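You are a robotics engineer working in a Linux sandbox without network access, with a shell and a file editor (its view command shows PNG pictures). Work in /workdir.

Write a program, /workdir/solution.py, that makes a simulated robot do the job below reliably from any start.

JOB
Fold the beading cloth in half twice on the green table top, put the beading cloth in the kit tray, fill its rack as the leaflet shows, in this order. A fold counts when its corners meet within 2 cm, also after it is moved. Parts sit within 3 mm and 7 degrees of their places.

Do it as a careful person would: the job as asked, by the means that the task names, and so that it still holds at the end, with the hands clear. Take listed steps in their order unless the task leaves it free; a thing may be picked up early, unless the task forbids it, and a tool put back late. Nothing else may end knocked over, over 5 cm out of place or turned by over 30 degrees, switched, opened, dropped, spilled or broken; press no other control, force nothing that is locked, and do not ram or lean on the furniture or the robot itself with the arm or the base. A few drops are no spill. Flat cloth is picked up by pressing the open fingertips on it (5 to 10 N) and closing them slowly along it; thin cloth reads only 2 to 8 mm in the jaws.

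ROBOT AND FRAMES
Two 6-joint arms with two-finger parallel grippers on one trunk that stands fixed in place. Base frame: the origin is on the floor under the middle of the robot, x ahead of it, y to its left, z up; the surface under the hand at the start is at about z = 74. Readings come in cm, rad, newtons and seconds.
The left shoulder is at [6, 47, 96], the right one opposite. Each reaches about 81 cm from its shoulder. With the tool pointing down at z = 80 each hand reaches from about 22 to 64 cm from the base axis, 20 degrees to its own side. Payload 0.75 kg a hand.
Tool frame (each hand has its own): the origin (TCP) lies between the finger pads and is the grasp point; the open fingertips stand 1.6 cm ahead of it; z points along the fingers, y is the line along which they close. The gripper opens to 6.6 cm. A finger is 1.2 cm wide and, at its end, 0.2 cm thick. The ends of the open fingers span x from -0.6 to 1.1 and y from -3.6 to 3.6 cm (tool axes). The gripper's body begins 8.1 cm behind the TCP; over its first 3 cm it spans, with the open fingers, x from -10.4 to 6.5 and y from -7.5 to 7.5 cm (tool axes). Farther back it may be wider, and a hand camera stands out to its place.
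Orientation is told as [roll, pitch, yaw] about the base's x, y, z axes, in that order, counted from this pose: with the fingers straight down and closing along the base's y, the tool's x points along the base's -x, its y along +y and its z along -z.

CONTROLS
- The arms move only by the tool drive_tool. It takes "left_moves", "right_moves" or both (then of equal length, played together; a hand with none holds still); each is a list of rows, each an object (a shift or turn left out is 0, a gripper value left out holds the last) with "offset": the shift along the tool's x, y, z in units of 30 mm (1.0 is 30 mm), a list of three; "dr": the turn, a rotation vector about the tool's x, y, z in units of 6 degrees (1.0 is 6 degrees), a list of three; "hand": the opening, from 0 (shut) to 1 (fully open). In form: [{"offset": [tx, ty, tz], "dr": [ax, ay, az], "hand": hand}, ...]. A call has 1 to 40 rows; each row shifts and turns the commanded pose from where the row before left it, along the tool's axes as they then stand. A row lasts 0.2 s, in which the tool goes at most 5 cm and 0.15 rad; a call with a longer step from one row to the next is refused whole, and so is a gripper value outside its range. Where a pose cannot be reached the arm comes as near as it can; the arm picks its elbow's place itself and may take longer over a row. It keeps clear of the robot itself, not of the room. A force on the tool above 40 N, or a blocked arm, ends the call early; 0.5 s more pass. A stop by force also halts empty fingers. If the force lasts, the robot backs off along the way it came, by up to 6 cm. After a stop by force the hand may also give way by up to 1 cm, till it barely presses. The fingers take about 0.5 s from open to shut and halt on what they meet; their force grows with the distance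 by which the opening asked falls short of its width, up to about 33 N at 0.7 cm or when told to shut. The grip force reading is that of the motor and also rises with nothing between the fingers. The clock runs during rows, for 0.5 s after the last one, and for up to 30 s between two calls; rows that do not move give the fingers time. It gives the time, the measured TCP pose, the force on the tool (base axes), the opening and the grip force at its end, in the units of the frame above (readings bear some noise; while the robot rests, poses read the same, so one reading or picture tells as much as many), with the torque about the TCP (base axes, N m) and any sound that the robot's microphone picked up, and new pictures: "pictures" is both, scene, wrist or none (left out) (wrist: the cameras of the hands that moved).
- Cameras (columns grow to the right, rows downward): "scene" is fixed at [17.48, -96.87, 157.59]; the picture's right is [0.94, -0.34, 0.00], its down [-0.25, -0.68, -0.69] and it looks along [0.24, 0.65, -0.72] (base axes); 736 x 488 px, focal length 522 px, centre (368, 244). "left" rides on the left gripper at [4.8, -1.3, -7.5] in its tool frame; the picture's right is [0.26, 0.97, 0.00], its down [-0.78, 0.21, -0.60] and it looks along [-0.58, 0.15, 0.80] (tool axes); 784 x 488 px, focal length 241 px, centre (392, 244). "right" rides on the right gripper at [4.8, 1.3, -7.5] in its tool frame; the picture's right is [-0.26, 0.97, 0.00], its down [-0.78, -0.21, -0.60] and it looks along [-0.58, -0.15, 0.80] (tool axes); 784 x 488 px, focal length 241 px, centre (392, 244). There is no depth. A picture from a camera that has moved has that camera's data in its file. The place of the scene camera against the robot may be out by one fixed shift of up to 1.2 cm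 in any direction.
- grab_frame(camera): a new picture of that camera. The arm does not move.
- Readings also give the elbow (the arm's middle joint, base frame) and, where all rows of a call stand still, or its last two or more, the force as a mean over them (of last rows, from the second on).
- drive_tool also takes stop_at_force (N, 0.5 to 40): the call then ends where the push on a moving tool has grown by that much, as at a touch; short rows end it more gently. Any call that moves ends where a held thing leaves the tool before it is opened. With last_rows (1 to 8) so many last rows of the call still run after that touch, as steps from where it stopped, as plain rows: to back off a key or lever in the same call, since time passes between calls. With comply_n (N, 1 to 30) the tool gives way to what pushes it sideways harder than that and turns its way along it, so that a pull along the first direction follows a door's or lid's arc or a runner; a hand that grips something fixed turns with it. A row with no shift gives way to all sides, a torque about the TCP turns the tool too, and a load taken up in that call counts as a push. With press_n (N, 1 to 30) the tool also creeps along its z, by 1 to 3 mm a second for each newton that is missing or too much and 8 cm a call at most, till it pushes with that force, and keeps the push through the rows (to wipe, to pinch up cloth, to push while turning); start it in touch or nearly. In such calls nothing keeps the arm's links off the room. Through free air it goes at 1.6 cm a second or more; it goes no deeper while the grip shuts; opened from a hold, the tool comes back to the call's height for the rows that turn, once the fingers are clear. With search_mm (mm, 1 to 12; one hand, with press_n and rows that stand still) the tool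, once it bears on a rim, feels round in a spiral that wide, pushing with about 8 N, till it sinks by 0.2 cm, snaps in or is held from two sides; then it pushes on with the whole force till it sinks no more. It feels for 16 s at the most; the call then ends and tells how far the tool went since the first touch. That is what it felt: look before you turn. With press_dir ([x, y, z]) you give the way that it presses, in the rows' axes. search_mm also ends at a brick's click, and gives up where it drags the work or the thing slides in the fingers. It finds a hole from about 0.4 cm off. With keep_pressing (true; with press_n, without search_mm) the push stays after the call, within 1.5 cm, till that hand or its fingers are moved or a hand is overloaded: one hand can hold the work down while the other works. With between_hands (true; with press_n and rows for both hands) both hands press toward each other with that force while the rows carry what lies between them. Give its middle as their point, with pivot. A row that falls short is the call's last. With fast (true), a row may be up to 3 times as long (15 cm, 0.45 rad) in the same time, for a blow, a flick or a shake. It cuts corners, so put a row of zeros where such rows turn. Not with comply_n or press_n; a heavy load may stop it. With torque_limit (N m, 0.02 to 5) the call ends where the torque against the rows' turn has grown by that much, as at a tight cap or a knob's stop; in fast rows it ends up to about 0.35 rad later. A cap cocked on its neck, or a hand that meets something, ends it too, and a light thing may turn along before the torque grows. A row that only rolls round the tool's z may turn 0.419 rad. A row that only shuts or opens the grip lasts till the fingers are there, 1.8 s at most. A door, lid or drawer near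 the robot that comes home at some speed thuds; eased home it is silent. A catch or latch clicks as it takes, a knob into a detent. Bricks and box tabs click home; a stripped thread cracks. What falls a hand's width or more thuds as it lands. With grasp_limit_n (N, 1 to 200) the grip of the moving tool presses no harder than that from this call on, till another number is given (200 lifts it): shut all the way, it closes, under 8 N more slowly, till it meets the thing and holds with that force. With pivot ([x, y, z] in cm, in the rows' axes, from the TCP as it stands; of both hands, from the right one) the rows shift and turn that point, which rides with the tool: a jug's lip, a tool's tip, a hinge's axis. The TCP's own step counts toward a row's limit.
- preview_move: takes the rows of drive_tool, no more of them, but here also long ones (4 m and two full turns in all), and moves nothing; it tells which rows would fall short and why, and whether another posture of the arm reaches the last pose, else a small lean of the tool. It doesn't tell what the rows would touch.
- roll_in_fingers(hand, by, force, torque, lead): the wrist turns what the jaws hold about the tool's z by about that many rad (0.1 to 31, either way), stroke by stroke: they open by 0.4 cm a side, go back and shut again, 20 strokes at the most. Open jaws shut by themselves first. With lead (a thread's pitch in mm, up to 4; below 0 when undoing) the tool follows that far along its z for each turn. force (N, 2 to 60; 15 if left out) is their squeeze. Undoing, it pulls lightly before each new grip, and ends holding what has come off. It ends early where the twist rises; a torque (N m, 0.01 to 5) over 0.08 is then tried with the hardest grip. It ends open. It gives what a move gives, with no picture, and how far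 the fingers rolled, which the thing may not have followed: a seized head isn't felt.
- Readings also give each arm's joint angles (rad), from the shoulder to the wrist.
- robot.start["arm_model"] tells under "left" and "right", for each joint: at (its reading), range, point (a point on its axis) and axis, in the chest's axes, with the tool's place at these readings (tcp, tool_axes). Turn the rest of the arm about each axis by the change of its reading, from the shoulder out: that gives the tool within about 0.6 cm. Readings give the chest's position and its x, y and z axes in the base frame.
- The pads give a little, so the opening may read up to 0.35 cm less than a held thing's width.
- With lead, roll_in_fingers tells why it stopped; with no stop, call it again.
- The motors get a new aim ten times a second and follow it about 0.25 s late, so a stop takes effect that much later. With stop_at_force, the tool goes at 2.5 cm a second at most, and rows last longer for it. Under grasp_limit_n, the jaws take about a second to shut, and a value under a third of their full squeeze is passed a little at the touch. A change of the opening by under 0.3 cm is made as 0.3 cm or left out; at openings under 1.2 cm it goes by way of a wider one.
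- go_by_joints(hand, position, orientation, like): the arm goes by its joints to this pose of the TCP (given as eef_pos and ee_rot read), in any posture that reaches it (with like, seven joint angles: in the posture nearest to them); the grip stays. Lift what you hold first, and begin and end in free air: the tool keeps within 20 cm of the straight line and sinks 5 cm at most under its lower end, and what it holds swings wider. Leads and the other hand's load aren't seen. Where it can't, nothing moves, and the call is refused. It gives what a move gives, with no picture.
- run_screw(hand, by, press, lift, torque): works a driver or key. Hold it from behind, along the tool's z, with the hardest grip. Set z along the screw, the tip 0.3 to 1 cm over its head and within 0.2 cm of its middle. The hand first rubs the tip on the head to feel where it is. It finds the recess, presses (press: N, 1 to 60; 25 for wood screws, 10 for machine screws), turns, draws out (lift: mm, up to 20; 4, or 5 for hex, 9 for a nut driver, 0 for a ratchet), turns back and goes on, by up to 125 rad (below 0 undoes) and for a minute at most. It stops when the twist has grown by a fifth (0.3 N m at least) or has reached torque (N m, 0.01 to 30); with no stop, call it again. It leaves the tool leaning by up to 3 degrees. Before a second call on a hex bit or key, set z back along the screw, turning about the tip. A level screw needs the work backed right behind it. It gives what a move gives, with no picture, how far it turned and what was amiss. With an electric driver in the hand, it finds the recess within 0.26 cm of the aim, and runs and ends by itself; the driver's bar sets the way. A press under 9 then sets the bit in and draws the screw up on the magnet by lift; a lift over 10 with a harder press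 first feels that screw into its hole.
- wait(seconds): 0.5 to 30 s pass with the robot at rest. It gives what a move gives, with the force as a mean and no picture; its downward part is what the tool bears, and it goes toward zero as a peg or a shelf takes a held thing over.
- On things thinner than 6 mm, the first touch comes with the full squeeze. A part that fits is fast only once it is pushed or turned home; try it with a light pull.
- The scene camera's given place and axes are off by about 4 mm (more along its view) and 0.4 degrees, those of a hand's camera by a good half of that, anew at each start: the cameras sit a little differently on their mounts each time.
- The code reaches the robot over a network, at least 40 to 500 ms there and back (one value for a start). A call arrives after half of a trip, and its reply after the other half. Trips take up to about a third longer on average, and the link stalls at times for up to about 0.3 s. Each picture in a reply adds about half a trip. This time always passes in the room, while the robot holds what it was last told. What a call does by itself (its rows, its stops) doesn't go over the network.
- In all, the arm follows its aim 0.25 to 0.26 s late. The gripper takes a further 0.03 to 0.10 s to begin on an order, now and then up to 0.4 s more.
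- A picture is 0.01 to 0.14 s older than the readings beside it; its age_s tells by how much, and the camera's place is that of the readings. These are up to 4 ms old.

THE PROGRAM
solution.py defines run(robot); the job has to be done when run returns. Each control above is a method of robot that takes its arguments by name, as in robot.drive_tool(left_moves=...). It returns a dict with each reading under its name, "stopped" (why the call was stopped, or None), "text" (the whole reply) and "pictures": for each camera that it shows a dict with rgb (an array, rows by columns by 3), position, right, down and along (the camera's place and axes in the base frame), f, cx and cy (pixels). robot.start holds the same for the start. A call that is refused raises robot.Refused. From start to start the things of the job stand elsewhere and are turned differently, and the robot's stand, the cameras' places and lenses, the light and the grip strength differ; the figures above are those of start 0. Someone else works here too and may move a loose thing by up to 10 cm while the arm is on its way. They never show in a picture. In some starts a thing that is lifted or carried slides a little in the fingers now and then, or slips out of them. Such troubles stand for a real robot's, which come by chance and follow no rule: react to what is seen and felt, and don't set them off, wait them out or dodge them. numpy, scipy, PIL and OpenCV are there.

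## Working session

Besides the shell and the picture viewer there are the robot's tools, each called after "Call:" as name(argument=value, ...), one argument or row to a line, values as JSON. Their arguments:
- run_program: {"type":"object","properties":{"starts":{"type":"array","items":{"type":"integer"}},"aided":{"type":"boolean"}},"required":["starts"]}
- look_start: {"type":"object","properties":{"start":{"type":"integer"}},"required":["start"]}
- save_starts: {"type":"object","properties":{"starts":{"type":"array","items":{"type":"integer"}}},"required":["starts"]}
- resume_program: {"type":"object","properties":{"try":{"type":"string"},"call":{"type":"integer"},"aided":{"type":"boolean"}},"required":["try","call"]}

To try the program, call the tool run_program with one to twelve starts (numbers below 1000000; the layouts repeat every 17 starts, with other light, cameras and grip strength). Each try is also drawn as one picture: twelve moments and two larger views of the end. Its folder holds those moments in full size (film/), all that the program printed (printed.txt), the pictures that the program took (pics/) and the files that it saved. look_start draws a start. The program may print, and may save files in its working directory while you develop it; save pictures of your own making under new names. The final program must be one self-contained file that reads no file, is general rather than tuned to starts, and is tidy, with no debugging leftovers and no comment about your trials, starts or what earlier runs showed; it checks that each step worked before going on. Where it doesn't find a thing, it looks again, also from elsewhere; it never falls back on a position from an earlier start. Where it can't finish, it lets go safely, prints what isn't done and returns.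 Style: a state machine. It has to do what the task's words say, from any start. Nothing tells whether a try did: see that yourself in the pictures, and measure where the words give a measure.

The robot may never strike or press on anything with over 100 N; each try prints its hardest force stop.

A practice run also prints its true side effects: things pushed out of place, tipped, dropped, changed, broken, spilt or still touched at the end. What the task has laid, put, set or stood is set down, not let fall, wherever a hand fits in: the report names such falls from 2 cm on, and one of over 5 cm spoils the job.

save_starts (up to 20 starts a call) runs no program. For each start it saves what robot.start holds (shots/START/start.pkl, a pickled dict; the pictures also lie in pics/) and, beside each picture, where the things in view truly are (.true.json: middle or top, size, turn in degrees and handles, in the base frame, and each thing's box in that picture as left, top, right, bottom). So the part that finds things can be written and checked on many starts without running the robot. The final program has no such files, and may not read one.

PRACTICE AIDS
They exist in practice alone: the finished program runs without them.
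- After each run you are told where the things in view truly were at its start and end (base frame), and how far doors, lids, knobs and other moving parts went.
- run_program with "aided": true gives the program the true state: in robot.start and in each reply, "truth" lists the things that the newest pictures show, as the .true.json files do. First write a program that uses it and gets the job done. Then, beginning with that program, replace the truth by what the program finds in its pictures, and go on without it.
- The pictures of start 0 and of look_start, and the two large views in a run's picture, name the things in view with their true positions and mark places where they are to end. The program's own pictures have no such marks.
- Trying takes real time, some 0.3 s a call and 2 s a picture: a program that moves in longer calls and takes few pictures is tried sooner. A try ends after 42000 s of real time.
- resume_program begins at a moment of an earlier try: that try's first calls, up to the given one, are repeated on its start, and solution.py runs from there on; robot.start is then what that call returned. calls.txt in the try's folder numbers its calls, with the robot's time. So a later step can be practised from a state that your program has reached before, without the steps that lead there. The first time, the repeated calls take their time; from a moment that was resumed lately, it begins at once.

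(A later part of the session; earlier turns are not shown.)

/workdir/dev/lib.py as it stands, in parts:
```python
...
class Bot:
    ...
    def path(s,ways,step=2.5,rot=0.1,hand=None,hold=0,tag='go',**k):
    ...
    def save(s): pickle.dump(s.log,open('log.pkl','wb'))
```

View /workdir/v/ends059.png

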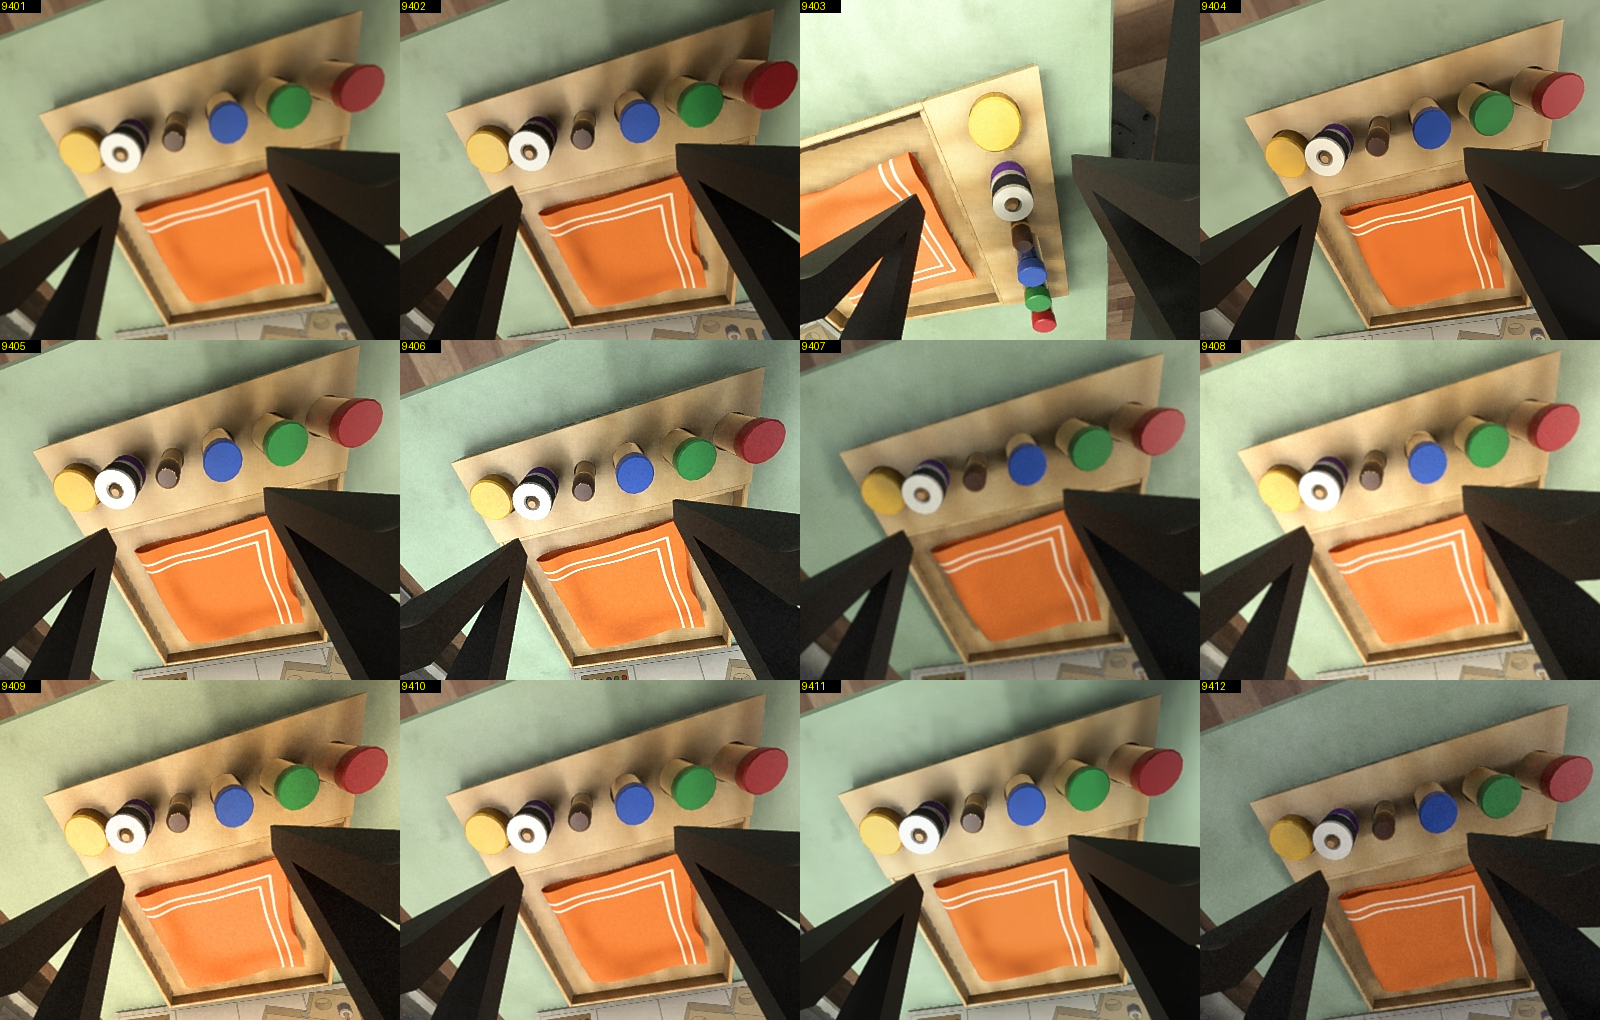

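Call:
run_program(
  starts=[9209,9413,9414,9415,9416,9417,9420,9424,9428,9429,9430],
  aided=false,
)

```text
start 9209: the program ran to its end; ended at 627 s after 256 calls; force stops 0; side effects: none; picture: runs/060_start9209/film.png
truly, at the start (base frame, cm): beading cloth middle [38.5, -6.9, 74.1], its own corners [[20.7, 8.8, 74.1], [22.9, -23.5, 74.1], [55.2, -21.9, 74.1], [53.0, 10.3, 74.1]], 100% lying open; green table top top [49.5, -7.0, 74.0], turned -90.0 degrees; kit tray top [45.0, -40.5, 74.5], turned -90.0 degrees; sample tube middle [52.0, 35.1, 77.2], turned 145.0 degrees; sample tube middle [37.5, 31.7, 77.2], turned -78.0 degrees; sample tube middle [56.3, 22.1, 77.2], turned -84.0 degrees; needle case middle [26.5, 13.1, 77.2], turned -75.0 degrees; thread bobbin middle [36.5, 18.6, 75.1], turned 109.0 degrees; thread bobbin middle [37.9, 14.0, 75.1], turned 4.0 degrees; beeswax cake middle [45.7, 24.8, 75.7], turned 29.0 degrees; kit tray middle [41.0, -40.5, 77.5], turned -90.0 degrees
truly, at the end (base frame, cm): beading cloth middle [43.8, -40.1, 75.0], its own corners [[35.4, -32.5, 74.8], [35.6, -32.9, 74.9], [35.6, -33.6, 75.2], [35.9, -33.0, 74.6]], 26% lying open; kit tray top [44.8, -40.5, 74.5], turned -90.0 degrees; sample tube middle [28.3, -30.6, 77.8], turned 129.0 degrees; sample tube middle [28.3, -34.4, 77.8], turned -79.0 degrees; sample tube middle [28.2, -38.4, 77.8], turned -84.0 degrees; needle case middle [28.4, -42.0, 77.8], turned -46.0 degrees; thread bobbin middle [28.3, -45.8, 77.5], turned 121.0 degrees; thread bobbin middle [28.4, -45.7, 79.7], turned 22.0 degrees; beeswax cake middle [28.3, -50.2, 76.3], turned 30.0 degrees; kit tray middle [40.8, -40.5, 77.5], turned -90.0 degrees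; leaflet middle [69.3, -39.0, 87.3], turned -91.0 degrees
The job is done.

start 9413: the program ran to its end; ended at 540 s after 250 calls; force stops 0; side effects: none; picture: runs/060_start9413/film.png
truly, at the start (base frame, cm): beading cloth middle [38.5, -6.9, 74.1], its own corners [[20.7, 8.8, 74.1], [22.9, -23.5, 74.1], [55.2, -21.9, 74.1], [53.0, 10.3, 74.1]], 100% lying open; green table top top [49.5, -7.0, 74.0], turned -90.0 degrees; kit tray top [45.0, -40.5, 74.5], turned -90.0 degrees; sample tube middle [52.0, 35.1, 77.2], turned 145.0 degrees; sample tube middle [37.5, 31.7, 77.2], turned -78.0 degrees; sample tube middle [56.3, 22.1, 77.2], turned -84.0 degrees; needle case middle [26.5, 13.1, 77.2], turned -75.0 degrees; thread bobbin middle [36.5, 18.6, 75.1], turned 109.0 degrees; thread bobbin middle [37.9, 14.0, 75.1], turned 4.0 degrees; beeswax cake middle [45.7, 24.8, 75.7], turned 29.0 degrees; kit tray middle [41.0, -40.5, 77.5], turned -90.0 degrees
truly, at the end (base frame, cm): beading cloth middle [44.1, -40.2, 75.0], its own corners [[35.9, -32.3, 74.8], [35.9, -33.0, 75.0], [36.0, -33.7, 75.1], [36.4, -32.9, 74.6]], 27% lying open; green table top top [49.5, -7.0, 74.0], turned -90.0 degrees; kit tray top [45.1, -40.7, 74.5], turned -89.0 degrees; sample tube middle [28.5, -31.0, 77.8], turned 129.0 degrees; sample tube middle [28.5, -34.9, 77.8], turned -77.0 degrees; sample tube middle [28.6, -38.8, 77.8], turned -93.0 degrees; needle case middle [28.7, -42.4, 77.8], turned -57.0 degrees; thread bobbin middle [28.7, -46.2, 77.5], turned 142.0 degrees; thread bobbin middle [28.7, -46.2, 79.7], turned 19.0 degrees; beeswax cake middle [28.7, -50.5, 76.3], turned 28.0 degrees; kit tray middle [41.1, -40.7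, 77.5], turned -89.0 degrees; leaflet middle [69.3, -39.0, 87.3], turned -91.0 degrees
The job is done.

start 9414: the program ran to its end; ended at 514 s after 236 calls; force stops 0; side effects: none; picture: runs/060_start9414/film.png
truly, at the start (base frame, cm): beading cloth middle [46.6, 9.9, 74.1], its own corners [[28.6, 25.4, 74.1], [31.2, -6.9, 74.1], [63.5, -4.9, 74.1], [60.9, 27.3, 74.1]], 100% lying open; green table top top [54.5, 8.0, 74.0], turned -90.0 degrees; kit tray top [50.0, -25.5, 74.5], turned -90.0 degrees; sample tube middle [63.4, 32.3, 77.2], turned -65.0 degrees; sample tube middle [36.7, 34.4, 77.2], turned 143.0 degrees; sample tube middle [28.7, 40.2, 77.2], turned -104.0 degrees; needle case middle [35.3, 43.7, 77.2], turned -66.0 degrees; thread bobbin middle [43.2, 38.9, 75.1], turned -78.0 degrees; thread bobbin middle [30.2, 34.4, 75.1], turned 158.0 degrees; beeswax cake middle [59.2, 39.1, 75.7], turned -39.0 degrees; kit tray middle [46.0, -25.5, 77.5], turned -90.0 degrees
truly, at the end (base frame, cm): beading cloth middle [48.8, -26.4, 75.0], its own corners [[41.0, -18.5, 74.8], [40.9, -18.7, 74.9], [41.0, -19.2, 75.1], [41.3, -19.1, 74.6]], 27% lying open; green table top top [54.5, 8.0, 74.0], turned -90.0 degrees; kit tray top [50.0, -25.6, 74.5], turned -90.0 degrees; sample tube middle [33.5, -15.5, 77.8], turned -80.0 degrees; sample tube middle [33.5, -19.6, 77.8], turned 127.0 degrees; sample tube middle [33.5, -23.5, 77.8], turned -119.0 degrees; needle case middle [33.6, -27.1, 77.8], turned -95.0 degrees; thread bobbin middle [33.5, -30.9, 77.5], turned -92.0 degrees; thread bobbin middle [33.5, -30.8, 79.7], turned 159.0 degrees; beeswax cake middle [33.4, -35.1, 76.3], turned -55.0 degrees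; kit tray middle [46.0, -25.6, 77.5], turned -90.0 degrees; leaflet middle [74.5, -28.5, 87.3], turned -89.0 degrees
The job is done.

start 9415: the program ran to its end; ended at 549 s after 235 calls; force stops 0; side effects: none; picture: runs/060_start9415/film.png
truly, at the start (base frame, cm): beading cloth middle [44.4, 4.0, 74.1], its own corners [[26.0, 18.9, 74.1], [29.6, -13.3, 74.1], [61.8, -10.2, 74.1], [58.1, 21.9, 74.1]], 100% lying open; green table top top [54.5, 3.0, 74.0], turned -90.0 degrees; kit tray top [50.0, -30.5, 74.5], turned -90.0 degrees; sample tube middle [50.7, 27.8, 77.2], turned 141.0 degrees; sample tube middle [29.4, 45.4, 77.2], turned 98.0 degrees; sample tube middle [34.8, 40.0, 77.2], turned -113.0 degrees; needle case middle [32.0, 23.4, 77.2], turned -117.0 degrees; thread bobbin middle [44.7, 44.1, 75.1], turned -136.0 degrees; thread bobbin middle [50.5, 37.8, 75.1], turned 80.0 degrees; beeswax cake middle [37.8, 28.7, 75.7], turned 38.0 degrees; kit tray middle [46.0, -30.5, 77.5], turned -90.0 degrees
truly, at the end (base frame, cm): beading cloth middle [48.6, -30.4, 75.0], its own corners [[40.8, -22.4, 74.8], [40.7, -22.9, 75.0], [40.7, -23.7, 75.2], [41.1, -22.7, 74.6]], 26% lying open; green table top top [54.5, 3.0, 74.0], turned -90.0 degrees; kit tray top [50.0, -30.5, 74.5], turned -90.0 degrees; sample tube middle [33.5, -20.4, 77.8], turned 145.0 degrees; sample tube middle [33.6, -24.5, 77.8], turned 72.0 degrees; sample tube middle [33.5, -28.4, 77.8], turned -130.0 degrees; needle case middle [33.5, -32.0, 77.8], turned -92.0 degrees; thread bobbin middle [33.5, -35.7, 77.5], turned -167.0 degrees; thread bobbin middle [33.6, -35.7, 79.7], turned 65.0 degrees; beeswax cake middle [33.6, -40.0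, 76.3], turned 40.0 degrees; kit tray middle [46.0, -30.5, 77.5], turned -90.0 degrees; leaflet middle [74.7, -32.8, 87.3], turned -90.0 degrees
The job is done.

start 9416: the program ran to its end; ended at 646 s after 256 calls; force stops 0; side effects: none; picture: runs/060_start9416/film.png
truly, at the start (base frame, cm): beading cloth middle [46.3, -4.5, 74.1], its own corners [[27.9, 10.4, 74.1], [31.5, -21.8, 74.1], [63.7, -18.7, 74.1], [60.0, 13.4, 74.1]], 100% lying open; green table top top [54.5, -2.0, 74.0], turned -90.0 degrees; sample tube middle [50.8, 26.3, 77.2], turned 79.0 degrees; sample tube middle [30.0, 39.1, 77.2], turned -110.0 degrees; sample tube middle [56.5, 24.2, 77.2], turned 105.0 degrees; needle case middle [45.8, 22.3, 77.2], turned -90.0 degrees; thread bobbin middle [60.4, 32.4, 75.1], turned 180.0 degrees; thread bobbin middle [49.6, 36.2, 75.1], turned -59.0 degrees; beeswax cake middle [39.6, 41.2, 75.7], turned 174.0 degrees; kit tray middle [46.0, -35.5, 77.5], turned -90.0 degrees
truly, at the end (base frame, cm): beading cloth middle [49.3, -36.0, 75.0], its own corners [[41.9, -27.6, 74.8], [42.0, -28.0, 74.9], [42.1, -28.1, 75.2], [42.1, -28.3, 74.6]], 26% lying open; kit tray top [49.8, -35.7, 74.5], turned -90.0 degrees; sample tube middle [33.3, -25.6, 77.8], turned 79.0 degrees; sample tube middle [33.4, -29.4, 77.8], turned -125.0 degrees; sample tube middle [33.4, -33.4, 77.8], turned 106.0 degrees; needle case middle [33.4, -37.1, 77.8], turned -91.0 degrees; thread bobbin middle [33.3, -40.8, 77.5], turned 164.0 degrees; thread bobbin middle [33.3, -40.8, 79.7], turned -75.0 degrees; beeswax cake middle [33.2, -45.1, 76.3], turned 160.0 degrees; kit tray middle [45.8, -35.6, 77.5], turned -90.0 degrees
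The job is done.

start 9417: the program ran to its end; ended at 483 s after 231 calls; force stops 0; side effects: none; picture: runs/060_start9417/film.png
truly, at the start (base frame, cm): beading cloth middle [40.2, 5.6, 74.1], its own corners [[23.6, 22.4, 74.1], [23.6, -9.9, 74.1], [55.9, -10.5, 74.1], [55.9, 21.8, 74.1]], 100% lying open; green table top top [49.5, 3.0, 74.0], turned -90.0 degrees; kit tray top [45.0, -30.5, 74.5], turned -90.0 degrees; sample tube middle [30.8, 23.7, 77.2], turned -73.0 degrees; sample tube middle [32.5, 41.9, 77.2], turned 15.0 degrees; sample tube middle [29.0, 32.2, 77.2], turned 11.0 degrees; needle case middle [26.1, 36.3, 77.2], turned -105.0 degrees; thread bobbin middle [46.3, 28.8, 75.1], turned 165.0 degrees; thread bobbin middle [49.0, 47.4, 75.1], turned 49.0 degrees; beeswax cake middle [37.5, 50.8, 75.7], turned -109.0 degrees; kit tray middle [41.0, -30.5, 77.5], turned -90.0 degrees
truly, at the end (base frame, cm): beading cloth middle [43.3, -30.5, 75.0], its own corners [[35.1, -22.6, 74.8], [35.4, -23.0, 74.9], [35.6, -23.5, 75.1], [35.7, -23.2, 74.6]], 27% lying open; green table top top [49.5, 3.0, 74.0], turned -90.0 degrees; kit tray top [45.0, -30.5, 74.5], turned -90.0 degrees; sample tube middle [28.6, -20.5, 77.8], turned -58.0 degrees; sample tube middle [28.5, -24.5, 77.8], turned 0.0 degrees; sample tube middle [28.6, -28.4, 77.8], turned 12.0 degrees; needle case middle [28.5, -32.1, 77.8], turned -104.0 degrees; thread bobbin middle [28.6, -35.8, 77.5], turned 165.0 degrees; thread bobbin middle [28.5, -35.8, 79.7], turned 19.0 degrees; beeswax cake middle [28.6, -40.1, 76.3], turned -154.0 degrees; kit tray middle [41.0, -30.5, 77.5], turned -90.0 degrees; leaflet middle [69.9, -32.0, 87.3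], turned -90.0 degrees
The job is done.

start 9420: the program ran to its end; ended at 620 s after 237 calls; force stops 0; side effects: none; picture: runs/060_start9420/film.png
truly, at the start (base frame, cm): beading cloth middle [38.9, 1.9, 74.1], its own corners [[21.8, 18.2, 74.1], [22.9, -14.2, 74.1], [55.2, -13.7, 74.1], [54.1, 18.6, 74.1]], 100% lying open; green table top top [49.5, 3.0, 74.0], turned -90.0 degrees; kit tray top [45.0, -30.5, 74.5], turned -90.0 degrees; sample tube middle [32.9, 26.0, 77.2], turned 72.0 degrees; sample tube middle [52.4, 30.8, 77.2], turned -77.0 degrees; sample tube middle [32.3, 40.4, 77.2], turned -54.0 degrees; needle case middle [37.2, 35.8, 77.2], turned -64.0 degrees; thread bobbin middle [37.5, 29.0, 75.1], turned 85.0 degrees; thread bobbin middle [44.9, 41.6, 75.1], turned 65.0 degrees; beeswax cake middle [36.6, 55.4, 75.7], turned 62.0 degrees; kit tray middle [41.0, -30.5, 77.5], turned -90.0 degrees
truly, at the end (base frame, cm): beading cloth middle [43.6, -30.1, 75.0], its own corners [[35.1, -22.4, 74.8], [35.4, -22.7, 74.9], [35.6, -23.6, 75.2], [35.7, -23.0, 74.6]], 27% lying open; green table top top [49.5, 3.0, 74.0], turned -90.0 degrees; kit tray top [45.0, -30.5, 74.5], turned -90.0 degrees; sample tube middle [28.5, -20.4, 77.8], turned 87.0 degrees; sample tube middle [28.6, -24.4, 77.8], turned -91.0 degrees; sample tube middle [28.5, -28.3, 77.8], turned -67.0 degrees; needle case middle [28.4, -32.0, 77.8], turned -79.0 degrees; thread bobbin middle [28.6, -35.7, 77.5], turned 86.0 degrees; thread bobbin middle [28.5, -35.6, 79.7], turned 51.0 degrees; beeswax cake middle [28.5, -40.0, 76.3], turned 17.0 degrees; kit tray middle [41.0, -30.5, 77.5], turned -90.0 degrees; leaflet middle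 [69.4, -31.2, 87.3], turned -91.0 degrees
The job is done.

start 9424: the program ran to its end; ended at 654 s after 269 calls; force stops 0; side effects: none; picture: runs/060_start9424/film.png
truly, at the start (base frame, cm): beading cloth middle [49.6, 0.8, 74.1], its own corners [[32.3, 16.8, 74.1], [33.8, -15.5, 74.1], [66.1, -14.5, 74.1], [64.5, 17.7, 74.1]], 100% lying open; green table top top [59.5, 3.0, 74.0], turned -90.0 degrees; kit tray top [55.0, -30.5, 74.5], turned -90.0 degrees; sample tube middle [60.6, 35.7, 77.2], turned -172.0 degrees; sample tube middle [32.8, 32.9, 77.2], turned -83.0 degrees; sample tube middle [41.4, 51.8, 77.2], turned -52.0 degrees; needle case middle [38.1, 35.2, 77.2], turned -90.0 degrees; thread bobbin middle [56.8, 44.3, 75.1], turned 25.0 degrees; thread bobbin middle [52.5, 27.3, 75.1], turned -8.0 degrees; beeswax cake middle [34.6, 40.2, 75.7], turned -114.0 degrees; kit tray middle [51.0, -30.5, 77.5], turned -90.0 degrees
truly, at the end (base frame, cm): beading cloth middle [53.2, -30.0, 75.0], its own corners [[44.9, -22.3, 74.7], [45.3, -22.7, 74.9], [45.1, -23.3, 75.2], [45.4, -22.5, 74.6]], 26% lying open; green table top top [59.5, 3.0, 74.0], turned -90.0 degrees; kit tray top [55.0, -30.5, 74.5], turned -90.0 degrees; sample tube middle [38.5, -20.6, 77.8], turned 173.0 degrees; sample tube middle [38.5, -24.5, 77.8], turned -82.0 degrees; sample tube middle [38.5, -28.3, 77.8], turned -82.0 degrees; needle case middle [38.6, -32.1, 77.8], turned -101.0 degrees; thread bobbin middle [38.5, -35.8, 77.5], turned 0.0 degrees; thread bobbin middle [38.6, -35.8, 79.7], turned -8.0 degrees; beeswax cake middle [36.4, 0.2, 75.7], turned -120.0 degrees; kit tray middle [51.0, -30.5, 77.5], turned -90.0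 degrees
Stopping: the step 'seat' keeps failing.
Not done: put the wax in the rack.

start 9428: the program ran to its end; ended at 625 s after 236 calls; force stops 0; side effects: none; picture: runs/060_start9428/film.png
truly, at the start (base frame, cm): beading cloth middle [51.6, 9.9, 74.1], its own corners [[33.6, 25.4, 74.1], [36.2, -6.9, 74.1], [68.5, -4.9, 74.1], [65.9, 27.3, 74.1]], 100% lying open; green table top top [59.5, 8.0, 74.0], turned -90.0 degrees; kit tray top [55.0, -25.5, 74.5], turned -90.0 degrees; sample tube middle [44.2, 35.5, 77.2], turned 123.0 degrees; sample tube middle [41.8, 28.5, 77.2], turned 164.0 degrees; sample tube middle [56.7, 31.7, 77.2], turned -134.0 degrees; needle case middle [33.1, 35.3, 77.2], turned -56.0 degrees; thread bobbin middle [35.2, 27.9, 75.1], turned 140.0 degrees; thread bobbin middle [59.7, 55.6, 75.1], turned 47.0 degrees; beeswax cake middle [36.7, 45.4, 75.7], turned -88.0 degrees; kit tray middle [51.0, -25.5, 77.5], turned -90.0 degrees
truly, at the end (base frame, cm): beading cloth middle [53.4, -26.3, 75.0], its own corners [[45.0, -18.7, 74.8], [45.6, -18.5, 74.9], [45.7, -18.9, 75.1], [45.6, -19.3, 74.6]], 26% lying open; green table top top [59.5, 8.0, 74.0], turned -90.0 degrees; kit tray top [55.0, -25.5, 74.5], turned -90.0 degrees; sample tube middle [38.6, -15.6, 77.8], turned 109.0 degrees; sample tube middle [38.6, -19.4, 77.8], turned 164.0 degrees; sample tube middle [38.5, -23.3, 77.8], turned -149.0 degrees; needle case middle [38.5, -27.0, 77.8], turned -56.0 degrees; thread bobbin middle [38.6, -30.8, 77.5], turned 140.0 degrees; thread bobbin middle [38.5, -30.7, 79.7], turned 3.0 degrees; beeswax cake middle [38.5, -35.1, 76.3], turned -118.0 degrees; kit tray middle [51.0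, -25.5, 77.5], turned -90.0 degrees
The job is done.

start 9429: the program ran to its end; ended at 585 s after 269 calls; force stops 0; side effects: none; picture: runs/060_start9429/film.png
truly, at the start (base frame, cm): beading cloth middle [49.6, 0.0, 74.1], its own corners [[32.2, 16.0, 74.1], [33.8, -16.3, 74.1], [66.1, -15.3, 74.1], [64.5, 16.9, 74.1]], 100% lying open; green table top top [59.5, -2.0, 74.0], turned -90.0 degrees; kit tray top [55.0, -35.5, 74.5], turned -90.0 degrees; sample tube middle [58.2, 32.4, 77.2], turned -90.0 degrees; sample tube middle [47.4, 26.0, 77.2], turned 60.0 degrees; sample tube middle [41.1, 42.5, 77.2], turned -151.0 degrees; needle case middle [42.4, 28.0, 77.2], turned -74.0 degrees; thread bobbin middle [36.5, 36.3, 75.1], turned 29.0 degrees; thread bobbin middle [63.4, 44.1, 75.1], turned 97.0 degrees; beeswax cake middle [38.1, 26.0, 75.7], turned -96.0 degrees; kit tray middle [51.0, -35.5, 77.5], turned -90.0 degrees
truly, at the end (base frame, cm): beading cloth middle [54.0, -35.8, 75.0], its own corners [[45.6, -28.0, 74.8], [46.5, -27.9, 74.9], [46.6, -28.4, 75.2], [46.0, -28.6, 74.6]], 28% lying open; green table top top [59.5, -2.0, 74.0], turned -90.0 degrees; kit tray top [55.0, -35.5, 74.5], turned -90.0 degrees; sample tube middle [38.4, -25.4, 77.8], turned -100.0 degrees; sample tube middle [38.5, -29.3, 77.8], turned 56.0 degrees; sample tube middle [38.5, -33.3, 77.8], turned -162.0 degrees; needle case middle [38.6, -36.9, 77.8], turned -71.0 degrees; thread bobbin middle [38.4, -40.7, 77.5], turned 14.0 degrees; thread bobbin middle [38.5, -40.7, 79.7], turned 55.0 degrees; beeswax cake middle [38.6, -45.0, 76.3], turned -95.0 degrees; kit tray middle [51.0, -35.5, 77.5], turned -90.0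 degrees
The job is done.

start 9430: the program ran to its end; ended at 512 s after 252 calls; force stops 0; side effects: none; picture: runs/060_start9430/film.png
truly, at the start (base frame, cm): beading cloth middle [38.5, -6.9, 74.1], its own corners [[20.7, 8.8, 74.1], [22.9, -23.5, 74.1], [55.2, -21.9, 74.1], [53.0, 10.3, 74.1]], 100% lying open; green table top top [49.5, -7.0, 74.0], turned -90.0 degrees; kit tray top [45.0, -40.5, 74.5], turned -90.0 degrees; sample tube middle [52.0, 35.1, 77.2], turned 145.0 degrees; sample tube middle [37.5, 31.7, 77.2], turned -78.0 degrees; sample tube middle [56.3, 22.1, 77.2], turned -84.0 degrees; needle case middle [26.5, 13.1, 77.2], turned -75.0 degrees; thread bobbin middle [36.5, 18.6, 75.1], turned 109.0 degrees; thread bobbin middle [37.9, 14.0, 75.1], turned 4.0 degrees; beeswax cake middle [45.7, 24.8, 75.7], turned 29.0 degrees; kit tray middle [41.0, -40.5, 77.5], turned -90.0 degrees
truly, at the end (base frame, cm): beading cloth middle [44.5, -40.6, 75.0], its own corners [[36.7, -32.3, 74.8], [36.6, -32.9, 75.0], [36.7, -33.4, 75.2], [37.2, -33.0, 74.6]], 26% lying open; green table top top [49.5, -7.0, 74.0], turned -90.0 degrees; kit tray top [45.0, -40.5, 74.5], turned -90.0 degrees; sample tube middle [28.5, -30.6, 77.8], turned 128.0 degrees; sample tube middle [28.4, -34.6, 77.8], turned -79.0 degrees; sample tube middle [28.6, -38.5, 77.8], turned -89.0 degrees; needle case middle [28.6, -42.1, 77.8], turned -46.0 degrees; thread bobbin middle [28.6, -45.9, 77.5], turned 117.0 degrees; thread bobbin middle [28.5, -45.9, 79.7], turned 27.0 degrees; beeswax cake middle [28.6, -50.2, 76.3], turned 22.0 degrees; kit tray middle [41.0, -40.6, 77.5], turned -90.0 degrees; leaflet middle [69.3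, -39.0, 87.3], turned -91.0 degrees
The job is done.
```

```bash
cd /workdir && tail -62 runs/060_start9424/calls.txt | awk '{printf "%s %s %s; ", $1,$2,$4}'; echo; ls runs/060_start9424/pics | grep png | tail -40 | tr '\n' ' '; cat src/h_handle.py | sed -n '150,314p'
```

```text
208 510.1 drive_tool; 209 512.4 drive_tool; 210 514.0 drive_tool; 211 515.6 drive_tool; 212 520.0 drive_tool; 213 522.4 drive_tool; 214 524.5 drive_tool; 215 526.6 drive_tool; 216 531.4 drive_tool; 217 533.3 drive_tool; 218 535.0 drive_tool; 219 536.5 drive_tool; 220 538.5 drive_tool; 221 539.2 preview_move; 222 543.5 drive_tool; 223 545.9 drive_tool; 224 548.1 drive_tool; 225 550.5 drive_tool; 226 550.9 preview_move; 227 556.0 drive_tool; 228 557.6 drive_tool; 229 560.0 drive_tool; 230 561.9 drive_tool; 231 563.8 drive_tool; 232 565.9 drive_tool; 233 566.7 preview_move; 234 570.6 drive_tool; 235 573.1 drive_tool; 236 575.2 drive_tool; 237 577.2 drive_tool; 238 578.8 drive_tool; 239 580.3 drive_tool; 240 583.3 drive_tool; 241 584.6 drive_tool; 242 585.7 drive_tool; 243 589.4 drive_tool; 244 590.4 preview_move; 245 594.1 drive_tool; 246 596.6 drive_tool; 247 598.7 drive_tool; 248 601.0 drive_tool; 249 602.9 drive_tool; 250 604.8 drive_tool; 251 607.2 drive_tool; 252 609.0 drive_tool; 253 613.4 drive_tool; 254 615.9 drive_tool; 255 618.4 drive_tool; 256 621.1 drive_tool; 257 623.7 drive_tool; 258 626.2 drive_tool; 259 628.9 drive_tool; 260 631.3 drive_tool; 261 633.8 drive_tool; 262 636.3 drive_tool; 263 637.0 preview_move; 264 641.9 drive_tool; 265 643.7 drive_tool; 266 645.8 drive_tool; 267 647.8 drive_tool; 268 650.0 drive_tool; 269 653.5 drive_tool; 
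249_right.png 250_right.png 252_right.png 255_right.png 256_right.png 257_right.png 258_right.png 263_right.png 266_left.png 266_right.png 267_left.png 268_left.png 271_left.png 276_left.png 278_left.png 278_right.png 280_right.png 281_right.png 282_right.png 285_right.png 288_left.png 288_right.png 290_right.png 291_right.png 292_right.png 293_right.png 296_right.png 297_right.png 299_right.png 300_right.png 301_right.png 302_right.png 303_right.png 304_right.png 305_right.png 306_right.png 307_right.png 309_right.png 311_right.png 315_right.png                 part = seen
        return None

    def pick(self, name):
        """Take a known part; returns the hand that holds it, or None where that has to be tried anew."""
        rig, part = self.rig, self.known[name]
        plan = self.plan(part)
        if not plan:
            del self.known[name]
            return None
        side, R = plan
        seen = self.note(self.travel(side, *self.hover(self.grip(part, R), R), self.width(part))).get(name)
        if not seen:
            del self.known[name]
            return None
        if norm(seen.middle - part.middle) > 2.5 or seen.axis @ part.axis < 0.98 or not self.grips(seen, side, [R]):
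            return None
        seen = self.straddle(side, seen, R)
        if not seen:
            return None
        off = self.grip(seen, R) - rig.pose(side)[0]
        if off[2] < -0.3:
            rig.catch_up(side)
            rig.move({side: [(rig.pose(side)[0] + UP * 0.7 * off[2], R)]}, rest=1)
        held = seen.into(*rig.pose(side))
        rig.jaws(side, 0.0)
        del self.known[name]
        if abs(rig.opening(side) - (2 * part.radius - 0.2)) > 0.5:
            self.release(side, self.width(part))
            return None
        rig.held[side] = Part(name, held.foot * [1, 0, 1], held.axis * [1, 0, 1])  # the pads centre it
        rig.catch_up(side)
        return side

    def release(self, side, width=JAW - 0.3):
        """Open the jaws, lift the hand clear and return its view."""
        rig = self.rig
        rig.held[side] = None
        rig.jaws(side, width)
        p, R = rig.pose(side)
        rig.catch_up(side)
        rig.move({side: [(p + UP * 2, R), (at_height(p, max(p[2] + 4, self.HOVER_Z + 2)), R)]}, step=2.0, rest=1, pictures="wrist")
        return rig.view(side)

    def placing(self, side, spot, yaw, upright=True):
        """The pose, with about this yaw, in which the held part stands, or lies, with its foot at a spot."""
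        part, R = self.rig.held[side], self.rig.pose(side)[1]
        R = turn_onto(R @ part.axis, UP if upright else unit(at_height(R @ part.axis, 0.0))) @ R
        R = turn(UP * (yaw + np.pi / 2 - heading(R[:, 1]))) @ R
        return spot + UP * (0.0 if upright else part.radius) - R @ part.foot, R

    def sink(self, side, depth, force):
        """Press the held part down until it has sunk this deep or sinks no more."""
        goal = self.rig.pose(side)[0][2] - depth
        for _ in range(5):
            before = self.rig.pose(side)[0][2]
            self.rig.press({side: int(np.clip(5 * (before - goal) + 3, 5, 18))}, force)
            if self.rig.pose(side)[0][2] < goal + 0.15 or self.rig.pose(side)[0][2] > before - 0.15:
                break

    def clear_spots(self):
        """Free places on the table for a part from this hand, the best first; both hands' ground comes first."""
        spots = level_grid((24, -30), (56, 40), 2.0, TABLE_Z).reshape(-1, 3)
        free = self.world.on_table(spots, 5.0) & ~self.world.in_tray(spots, 7.0)
        for part in self.known.values():
            free &= norm(spots - at_height(part.middle, TABLE_Z)) > 7.0
        spots = spots[free]
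        far = np.max([norm((spots - shoulder(hand))[:, :2]) for hand in SIDES], axis=0)
        return spots[np.argsort(np.maximum(far, 55.0) + 0.05 * abs(spots[:, 0] - 38))]

    def resting_place(self, side):
        """A spot, a yaw, and whether the held part can stand there or has to be laid down for a better grip."""
        part = self.rig.held[side]
        for upright in (True, False):
            for spot in self.clear_spots()[:150:2]:
                poses = [self.placing(side, spot, yaw, upright) for yaw in np.radians(np.arange(0, 360, 15))]
                poses = [pose for pose in poses if upright or self.righting_grips(part.out_of(*pose))]
                for p, R in self.suitable(side, poses, JAW, part.name)[:2]:
                    if self.can_reach(side, (p + UP * 3.0, R), (p, R)):
                        return spot, heading(R[:, 1]) - np.pi / 2, upright
                if upright and part.axis[2] > -0.4:  # held across the fingers
                    break
        raise Trouble(f"there is no room to set down the {part.name}")

    def set_down(self, side):
        """Set the held part down on the table where the right hand reaches it."""
        rig = self.rig
        spot, *how = self.resting_place(side)
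        self.travel(side, *self.placing(side, spot + UP * 3.0, *how))
        rig.move({side: [self.placing(side, spot + UP * 0.8, *how)]}, step=1.5, rest=1)
        self.sink(side, rig.pose(side)[0][2] - self.placing(side, spot, *how)[0][2] + 0.1, 3)
        part = rig.held[side].out_of(*rig.pose(side))
        dbg("STOOD", part.name, part.foot, np.degrees(part.axis[:2]))  #DBG
        self.known[part.name] = Part(part.name, at_height(part.foot, TABLE_Z)) if part.upright else part
        self.note(self.release(side))

    def over_seat(self, z, aside=0.0):
        """The right hand's pose that holds its part upright over its place, with the camera on the rack's empty side."""
        tray, name = self.world.tray, self.rig.held["right"].name
        return self.placing("right", from_frame(tray, [RACK_X + aside, SEATS[name][0], z]), tray[2] + np.pi / 2)

    def miss(self):
        """How far the foot of the right hand's part is from its place."""
        part = self.rig.held["right"].out_of(*self.rig.pose("right"))
        return part.foot - self.world.seat(part.name).foot

    def line_up(self, z):
        """Bring the part's foot exactly over its place; returns False where it has slid in the fingers."""
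        for _ in range(4):
            self.rig.settle({"right": self.over_seat(z)}, tries=1, rise=1.7, pictures="wrist")
            if self.rig.view("right", refit=False).slid:
                return False
            dbg("OVER", self.miss(), np.degrees(self.rig.held["right"].out_of(*self.rig.pose("right")).axis[:2]))  #DBG
            if norm(self.miss()[:2]) < 0.09:
                break
        return True

    def over_rack(self):
        """Carry the right hand's part to its place; returns whether the tray is where it was."""
        self.world.doubt_tray(0.15)
        return self.travel("right", *self.over_seat(PIN_Z + 1.7, aside=2.2)).tray_share > 0.35

    def insert(self):
        """One try at pressing the right hand's part home; returns whether it is there."""
        rig = self.rig
        _, floor, entry = SEATS[rig.held["right"].name]
        if not self.line_up(entry + 0.8):
            return False
        self.sink("right", self.miss()[2], 4)
        dbg("PRESSED", rig.held["right"].name, self.miss(), "tips %.2f" % (rig.tip("right")[2] - RACK_Z))  #DBG
        if self.miss()[2] > entry - floor - 0.5:
            rig.press({"right": 3}, 5, search_mm=3)
            dbg("SEARCHED", self.miss(), rig.reply["text"][-200:].replace("\n", " "))  #DBG
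        if 0.5 < self.miss()[2] < entry - floor - 0.3:
            self.sink("right", self.miss()[2], 8)
            dbg("FORCED", self.miss())  #DBG
        self.world.doubt_tray(0.3)
        if self.miss()[2] < 0.5:
            rig.press({"right": 4}, 1)  # ease off, or the opening fingertips would drag the tray along
            return True
        p, R = rig.pose("right")
        rig.move({"right": [(p + UP * (entry + 2.5 - floor - self.miss()[2]), R)]}, step=1.5)
        return False

    def sits(self, name, view):
        """Whether a picture shows a part in its place."""
        seat = self.world.seat(name)
        least_share, least_votes = self.PROOF.get(name, (0.25, -0.3))
        for guess in (seat, seat.matched(view, (AHEAD, LEFT))):
            part, share = guess.fitted(view, (0.2, 0.2, 0.2, 0.03, 0.03, 0.002))
            votes, in_sight = part.match(view)
            dbg("SITS", name, part.foot - seat.foot, np.degrees(part.axis[:2]), "%.2f %.1f/%.1f" % (share, votes, in_sight))  #DBG
            if share > least_share and votes > least_votes * in_sight and norm(part.middle - seat.middle) < 0.8:
                return True
        return False

    def view_of_rack(self):
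        """The right hand's view of the whole rack."""
        tray = self.world.tray
        self.world.doubt_tray(0.3)
        return self.travel("right", from_frame(tray, [RACK_X + 0.5, 0.0, 90.0]), attitude(tray[2]), JAW)

    def view_of_seat(self, name):
        """The right hand's close view of one place in the rack."""
        return self.travel("right", at_height(self.world.seat(name).foot, 87.0), attitude(self.world.tray[2] + np.pi / 2), JAW)
```

View /workdir/runs/060_start9424/film.png

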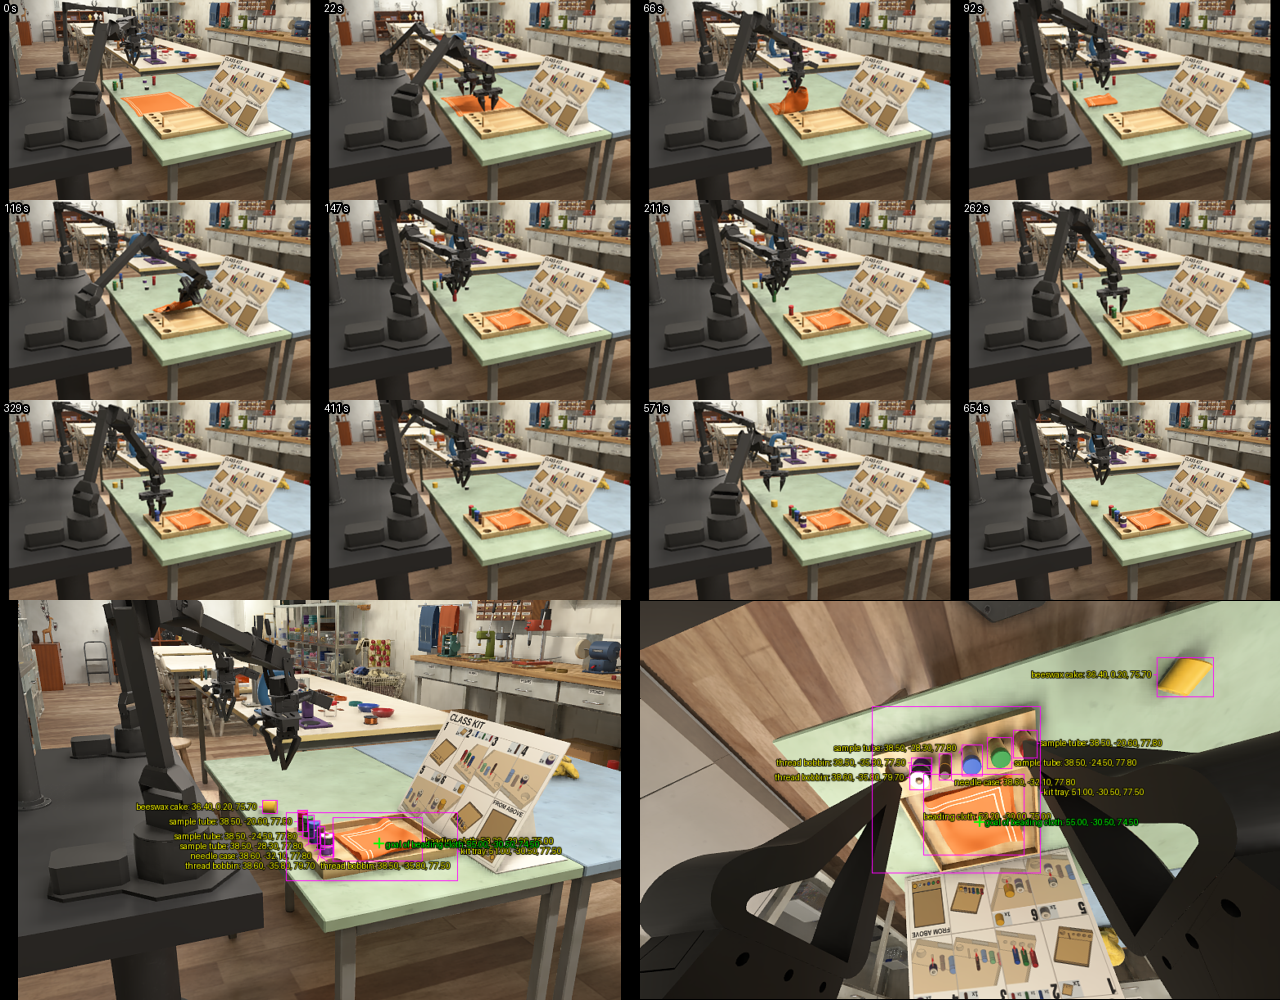

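```bash
cd /workdir && python3 - <<'E'
from PIL import Image, ImageDraw
ns=[276,278,285,288,292,293,296,297,299,300,301,302,305,306,307,309]
import os
fs=[]
for n in ns:
    for s in ('right','left'):
        f=f'runs/060_start9424/pics/{n}_{s}.png'
        if os.path.exists(f): fs.append(f); break
fs=fs[2:14]
M=Image.new('RGB',(4*380,3*330))
for k,f in enumerate(fs):
    im=Image.open(f).convert('RGB').crop((200,40,580,370))
    d=ImageDraw.Draw(im); d.rectangle((0,0,90,12),fill=(0,0,0)); d.text((2,0),f.split('/')[-1],fill=(255,255,0))
    M.paste(im,((k%4)*380,(k//4)*330))
M.save('v/a.png')
E
cat src/f_parts.py | sed -n '1,266p' | grep -n "" | sed -n '1,200p' | cut -d: -f2- | awk '/def trace|def fitted|def in_the_jaws|def cover|def into/{f=1} /^    def |^def /{if($0!~/trace|fitted|in_the_jaws|cover|into/)f=0} f'; awk '/^def in_the_jaws/{f=1;print;next} /^def |^class /{f=0} f' src/f_parts.py | tail -n +1 | head -40
```

```text
    def into(self, p, R):
        return Part(self.name, R.T @ (self.foot - p), R.T @ self.axis)

    def cover(self, view, margin):
        """Mask the part in a picture."""
        if (self.middle - view.centre) @ view.axes[:, 2] > self.height / 2 + 1:
            for _, outline in self.outlines(view, margin):
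                cv2.fillConvexPoly(view.blind, np.round(outline).astype(np.int32), 1)

    def trace(self, view):
        """The share of the topmost section's edges that a picture shows just where they are due."""
        points, tangents = self.edges(view.centre)
        top = ((points - self.foot) @ self.axis > self.sections[-1][0] - 0.01) & view.sees(points)
        if top.sum() < 3:
            return 0.0
        offset, strength = scan(view.rgb, *view.edge_normals(points[top], tangents[top]), 3)
        return float(((abs(offset) < 1.2) & (strength > 0.04 * view.level)).mean())

    def fitted(self, view, spread, frame=np.eye(3), about=0.0, reaches=(5, 3, 2)):
        """The part laid on its edges in a picture, and the share of them that were found.

        spread tells how far it may shift along, and turn about, the axes of frame.
        """
        x, share = np.zeros(6), 0.0
        precision = np.diag(np.array(spread, float) ** -2.0)
        pivot = self.at(about)

        def part(e):
            return self.moved(frame @ e[:3], turn(frame @ e[3:]), about)

        def misfit(e):
            return ((view.pixel(pivot + frame @ e[:3] + arms @ turn(frame @ e[3:]).T) - found) * normal).sum(axis=1)

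        for reach in reaches:
            points, tangents = part(x).edges(view.centre)
            seen = view.sees(points)
            if seen.sum() < 8:
                return self, 0.0
            uv, normal = view.edge_normals(points[seen], tangents[seen])
            offset, strength = scan(view.rgb, uv, normal, reach)
            hit = strength > 0.04 * view.level
            arms = ((points[seen] - pivot - frame @ x[:3]) @ turn(frame @ x[3:]))[hit]
            found, normal = (uv + normal * offset[:, None])[hit], normal[hit]
            if hit.sum() < 8:
                return self, 0.0
            x, _ = robust_fit(misfit, x, np.zeros(6), precision, max(reach / 3, 0.8), rounds=3)
            share = (abs(misfit(x)) < 1.2).sum() / seen.sum()
            view.fit = (0, 0, 0, found[abs(misfit(x)) < 1.2], found[abs(misfit(x)) >= 1.2])  #DBG
            view.pairs = (found, normal, points[seen][hit])  #DBG
        return part(x), share


def in_the_jaws(part, view):
    """A held part fitted to a picture in the tool frame; it may have slid or turned between the pads."""
    pads = float((PAD - part.foot) @ part.axis)
    fits = [guess.fitted(view, (0.1, 0.03, 0.1, 0.006, 0.015, 0.006), about=pads, reaches=(3, 2))
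            for guess in (part, part.slid(view, pads))]
    best, share = fits[int(fits[1][1] > fits[0][1] + 0.03)]
    if share < 0.4:
        return part
    best.score = best.trace(view)
    dbg("     held", best.foot, np.degrees(best.axis[:2]), "%.2f %.2f" % (fits[0][1], fits[1][1]))  #DBG
    return best
```

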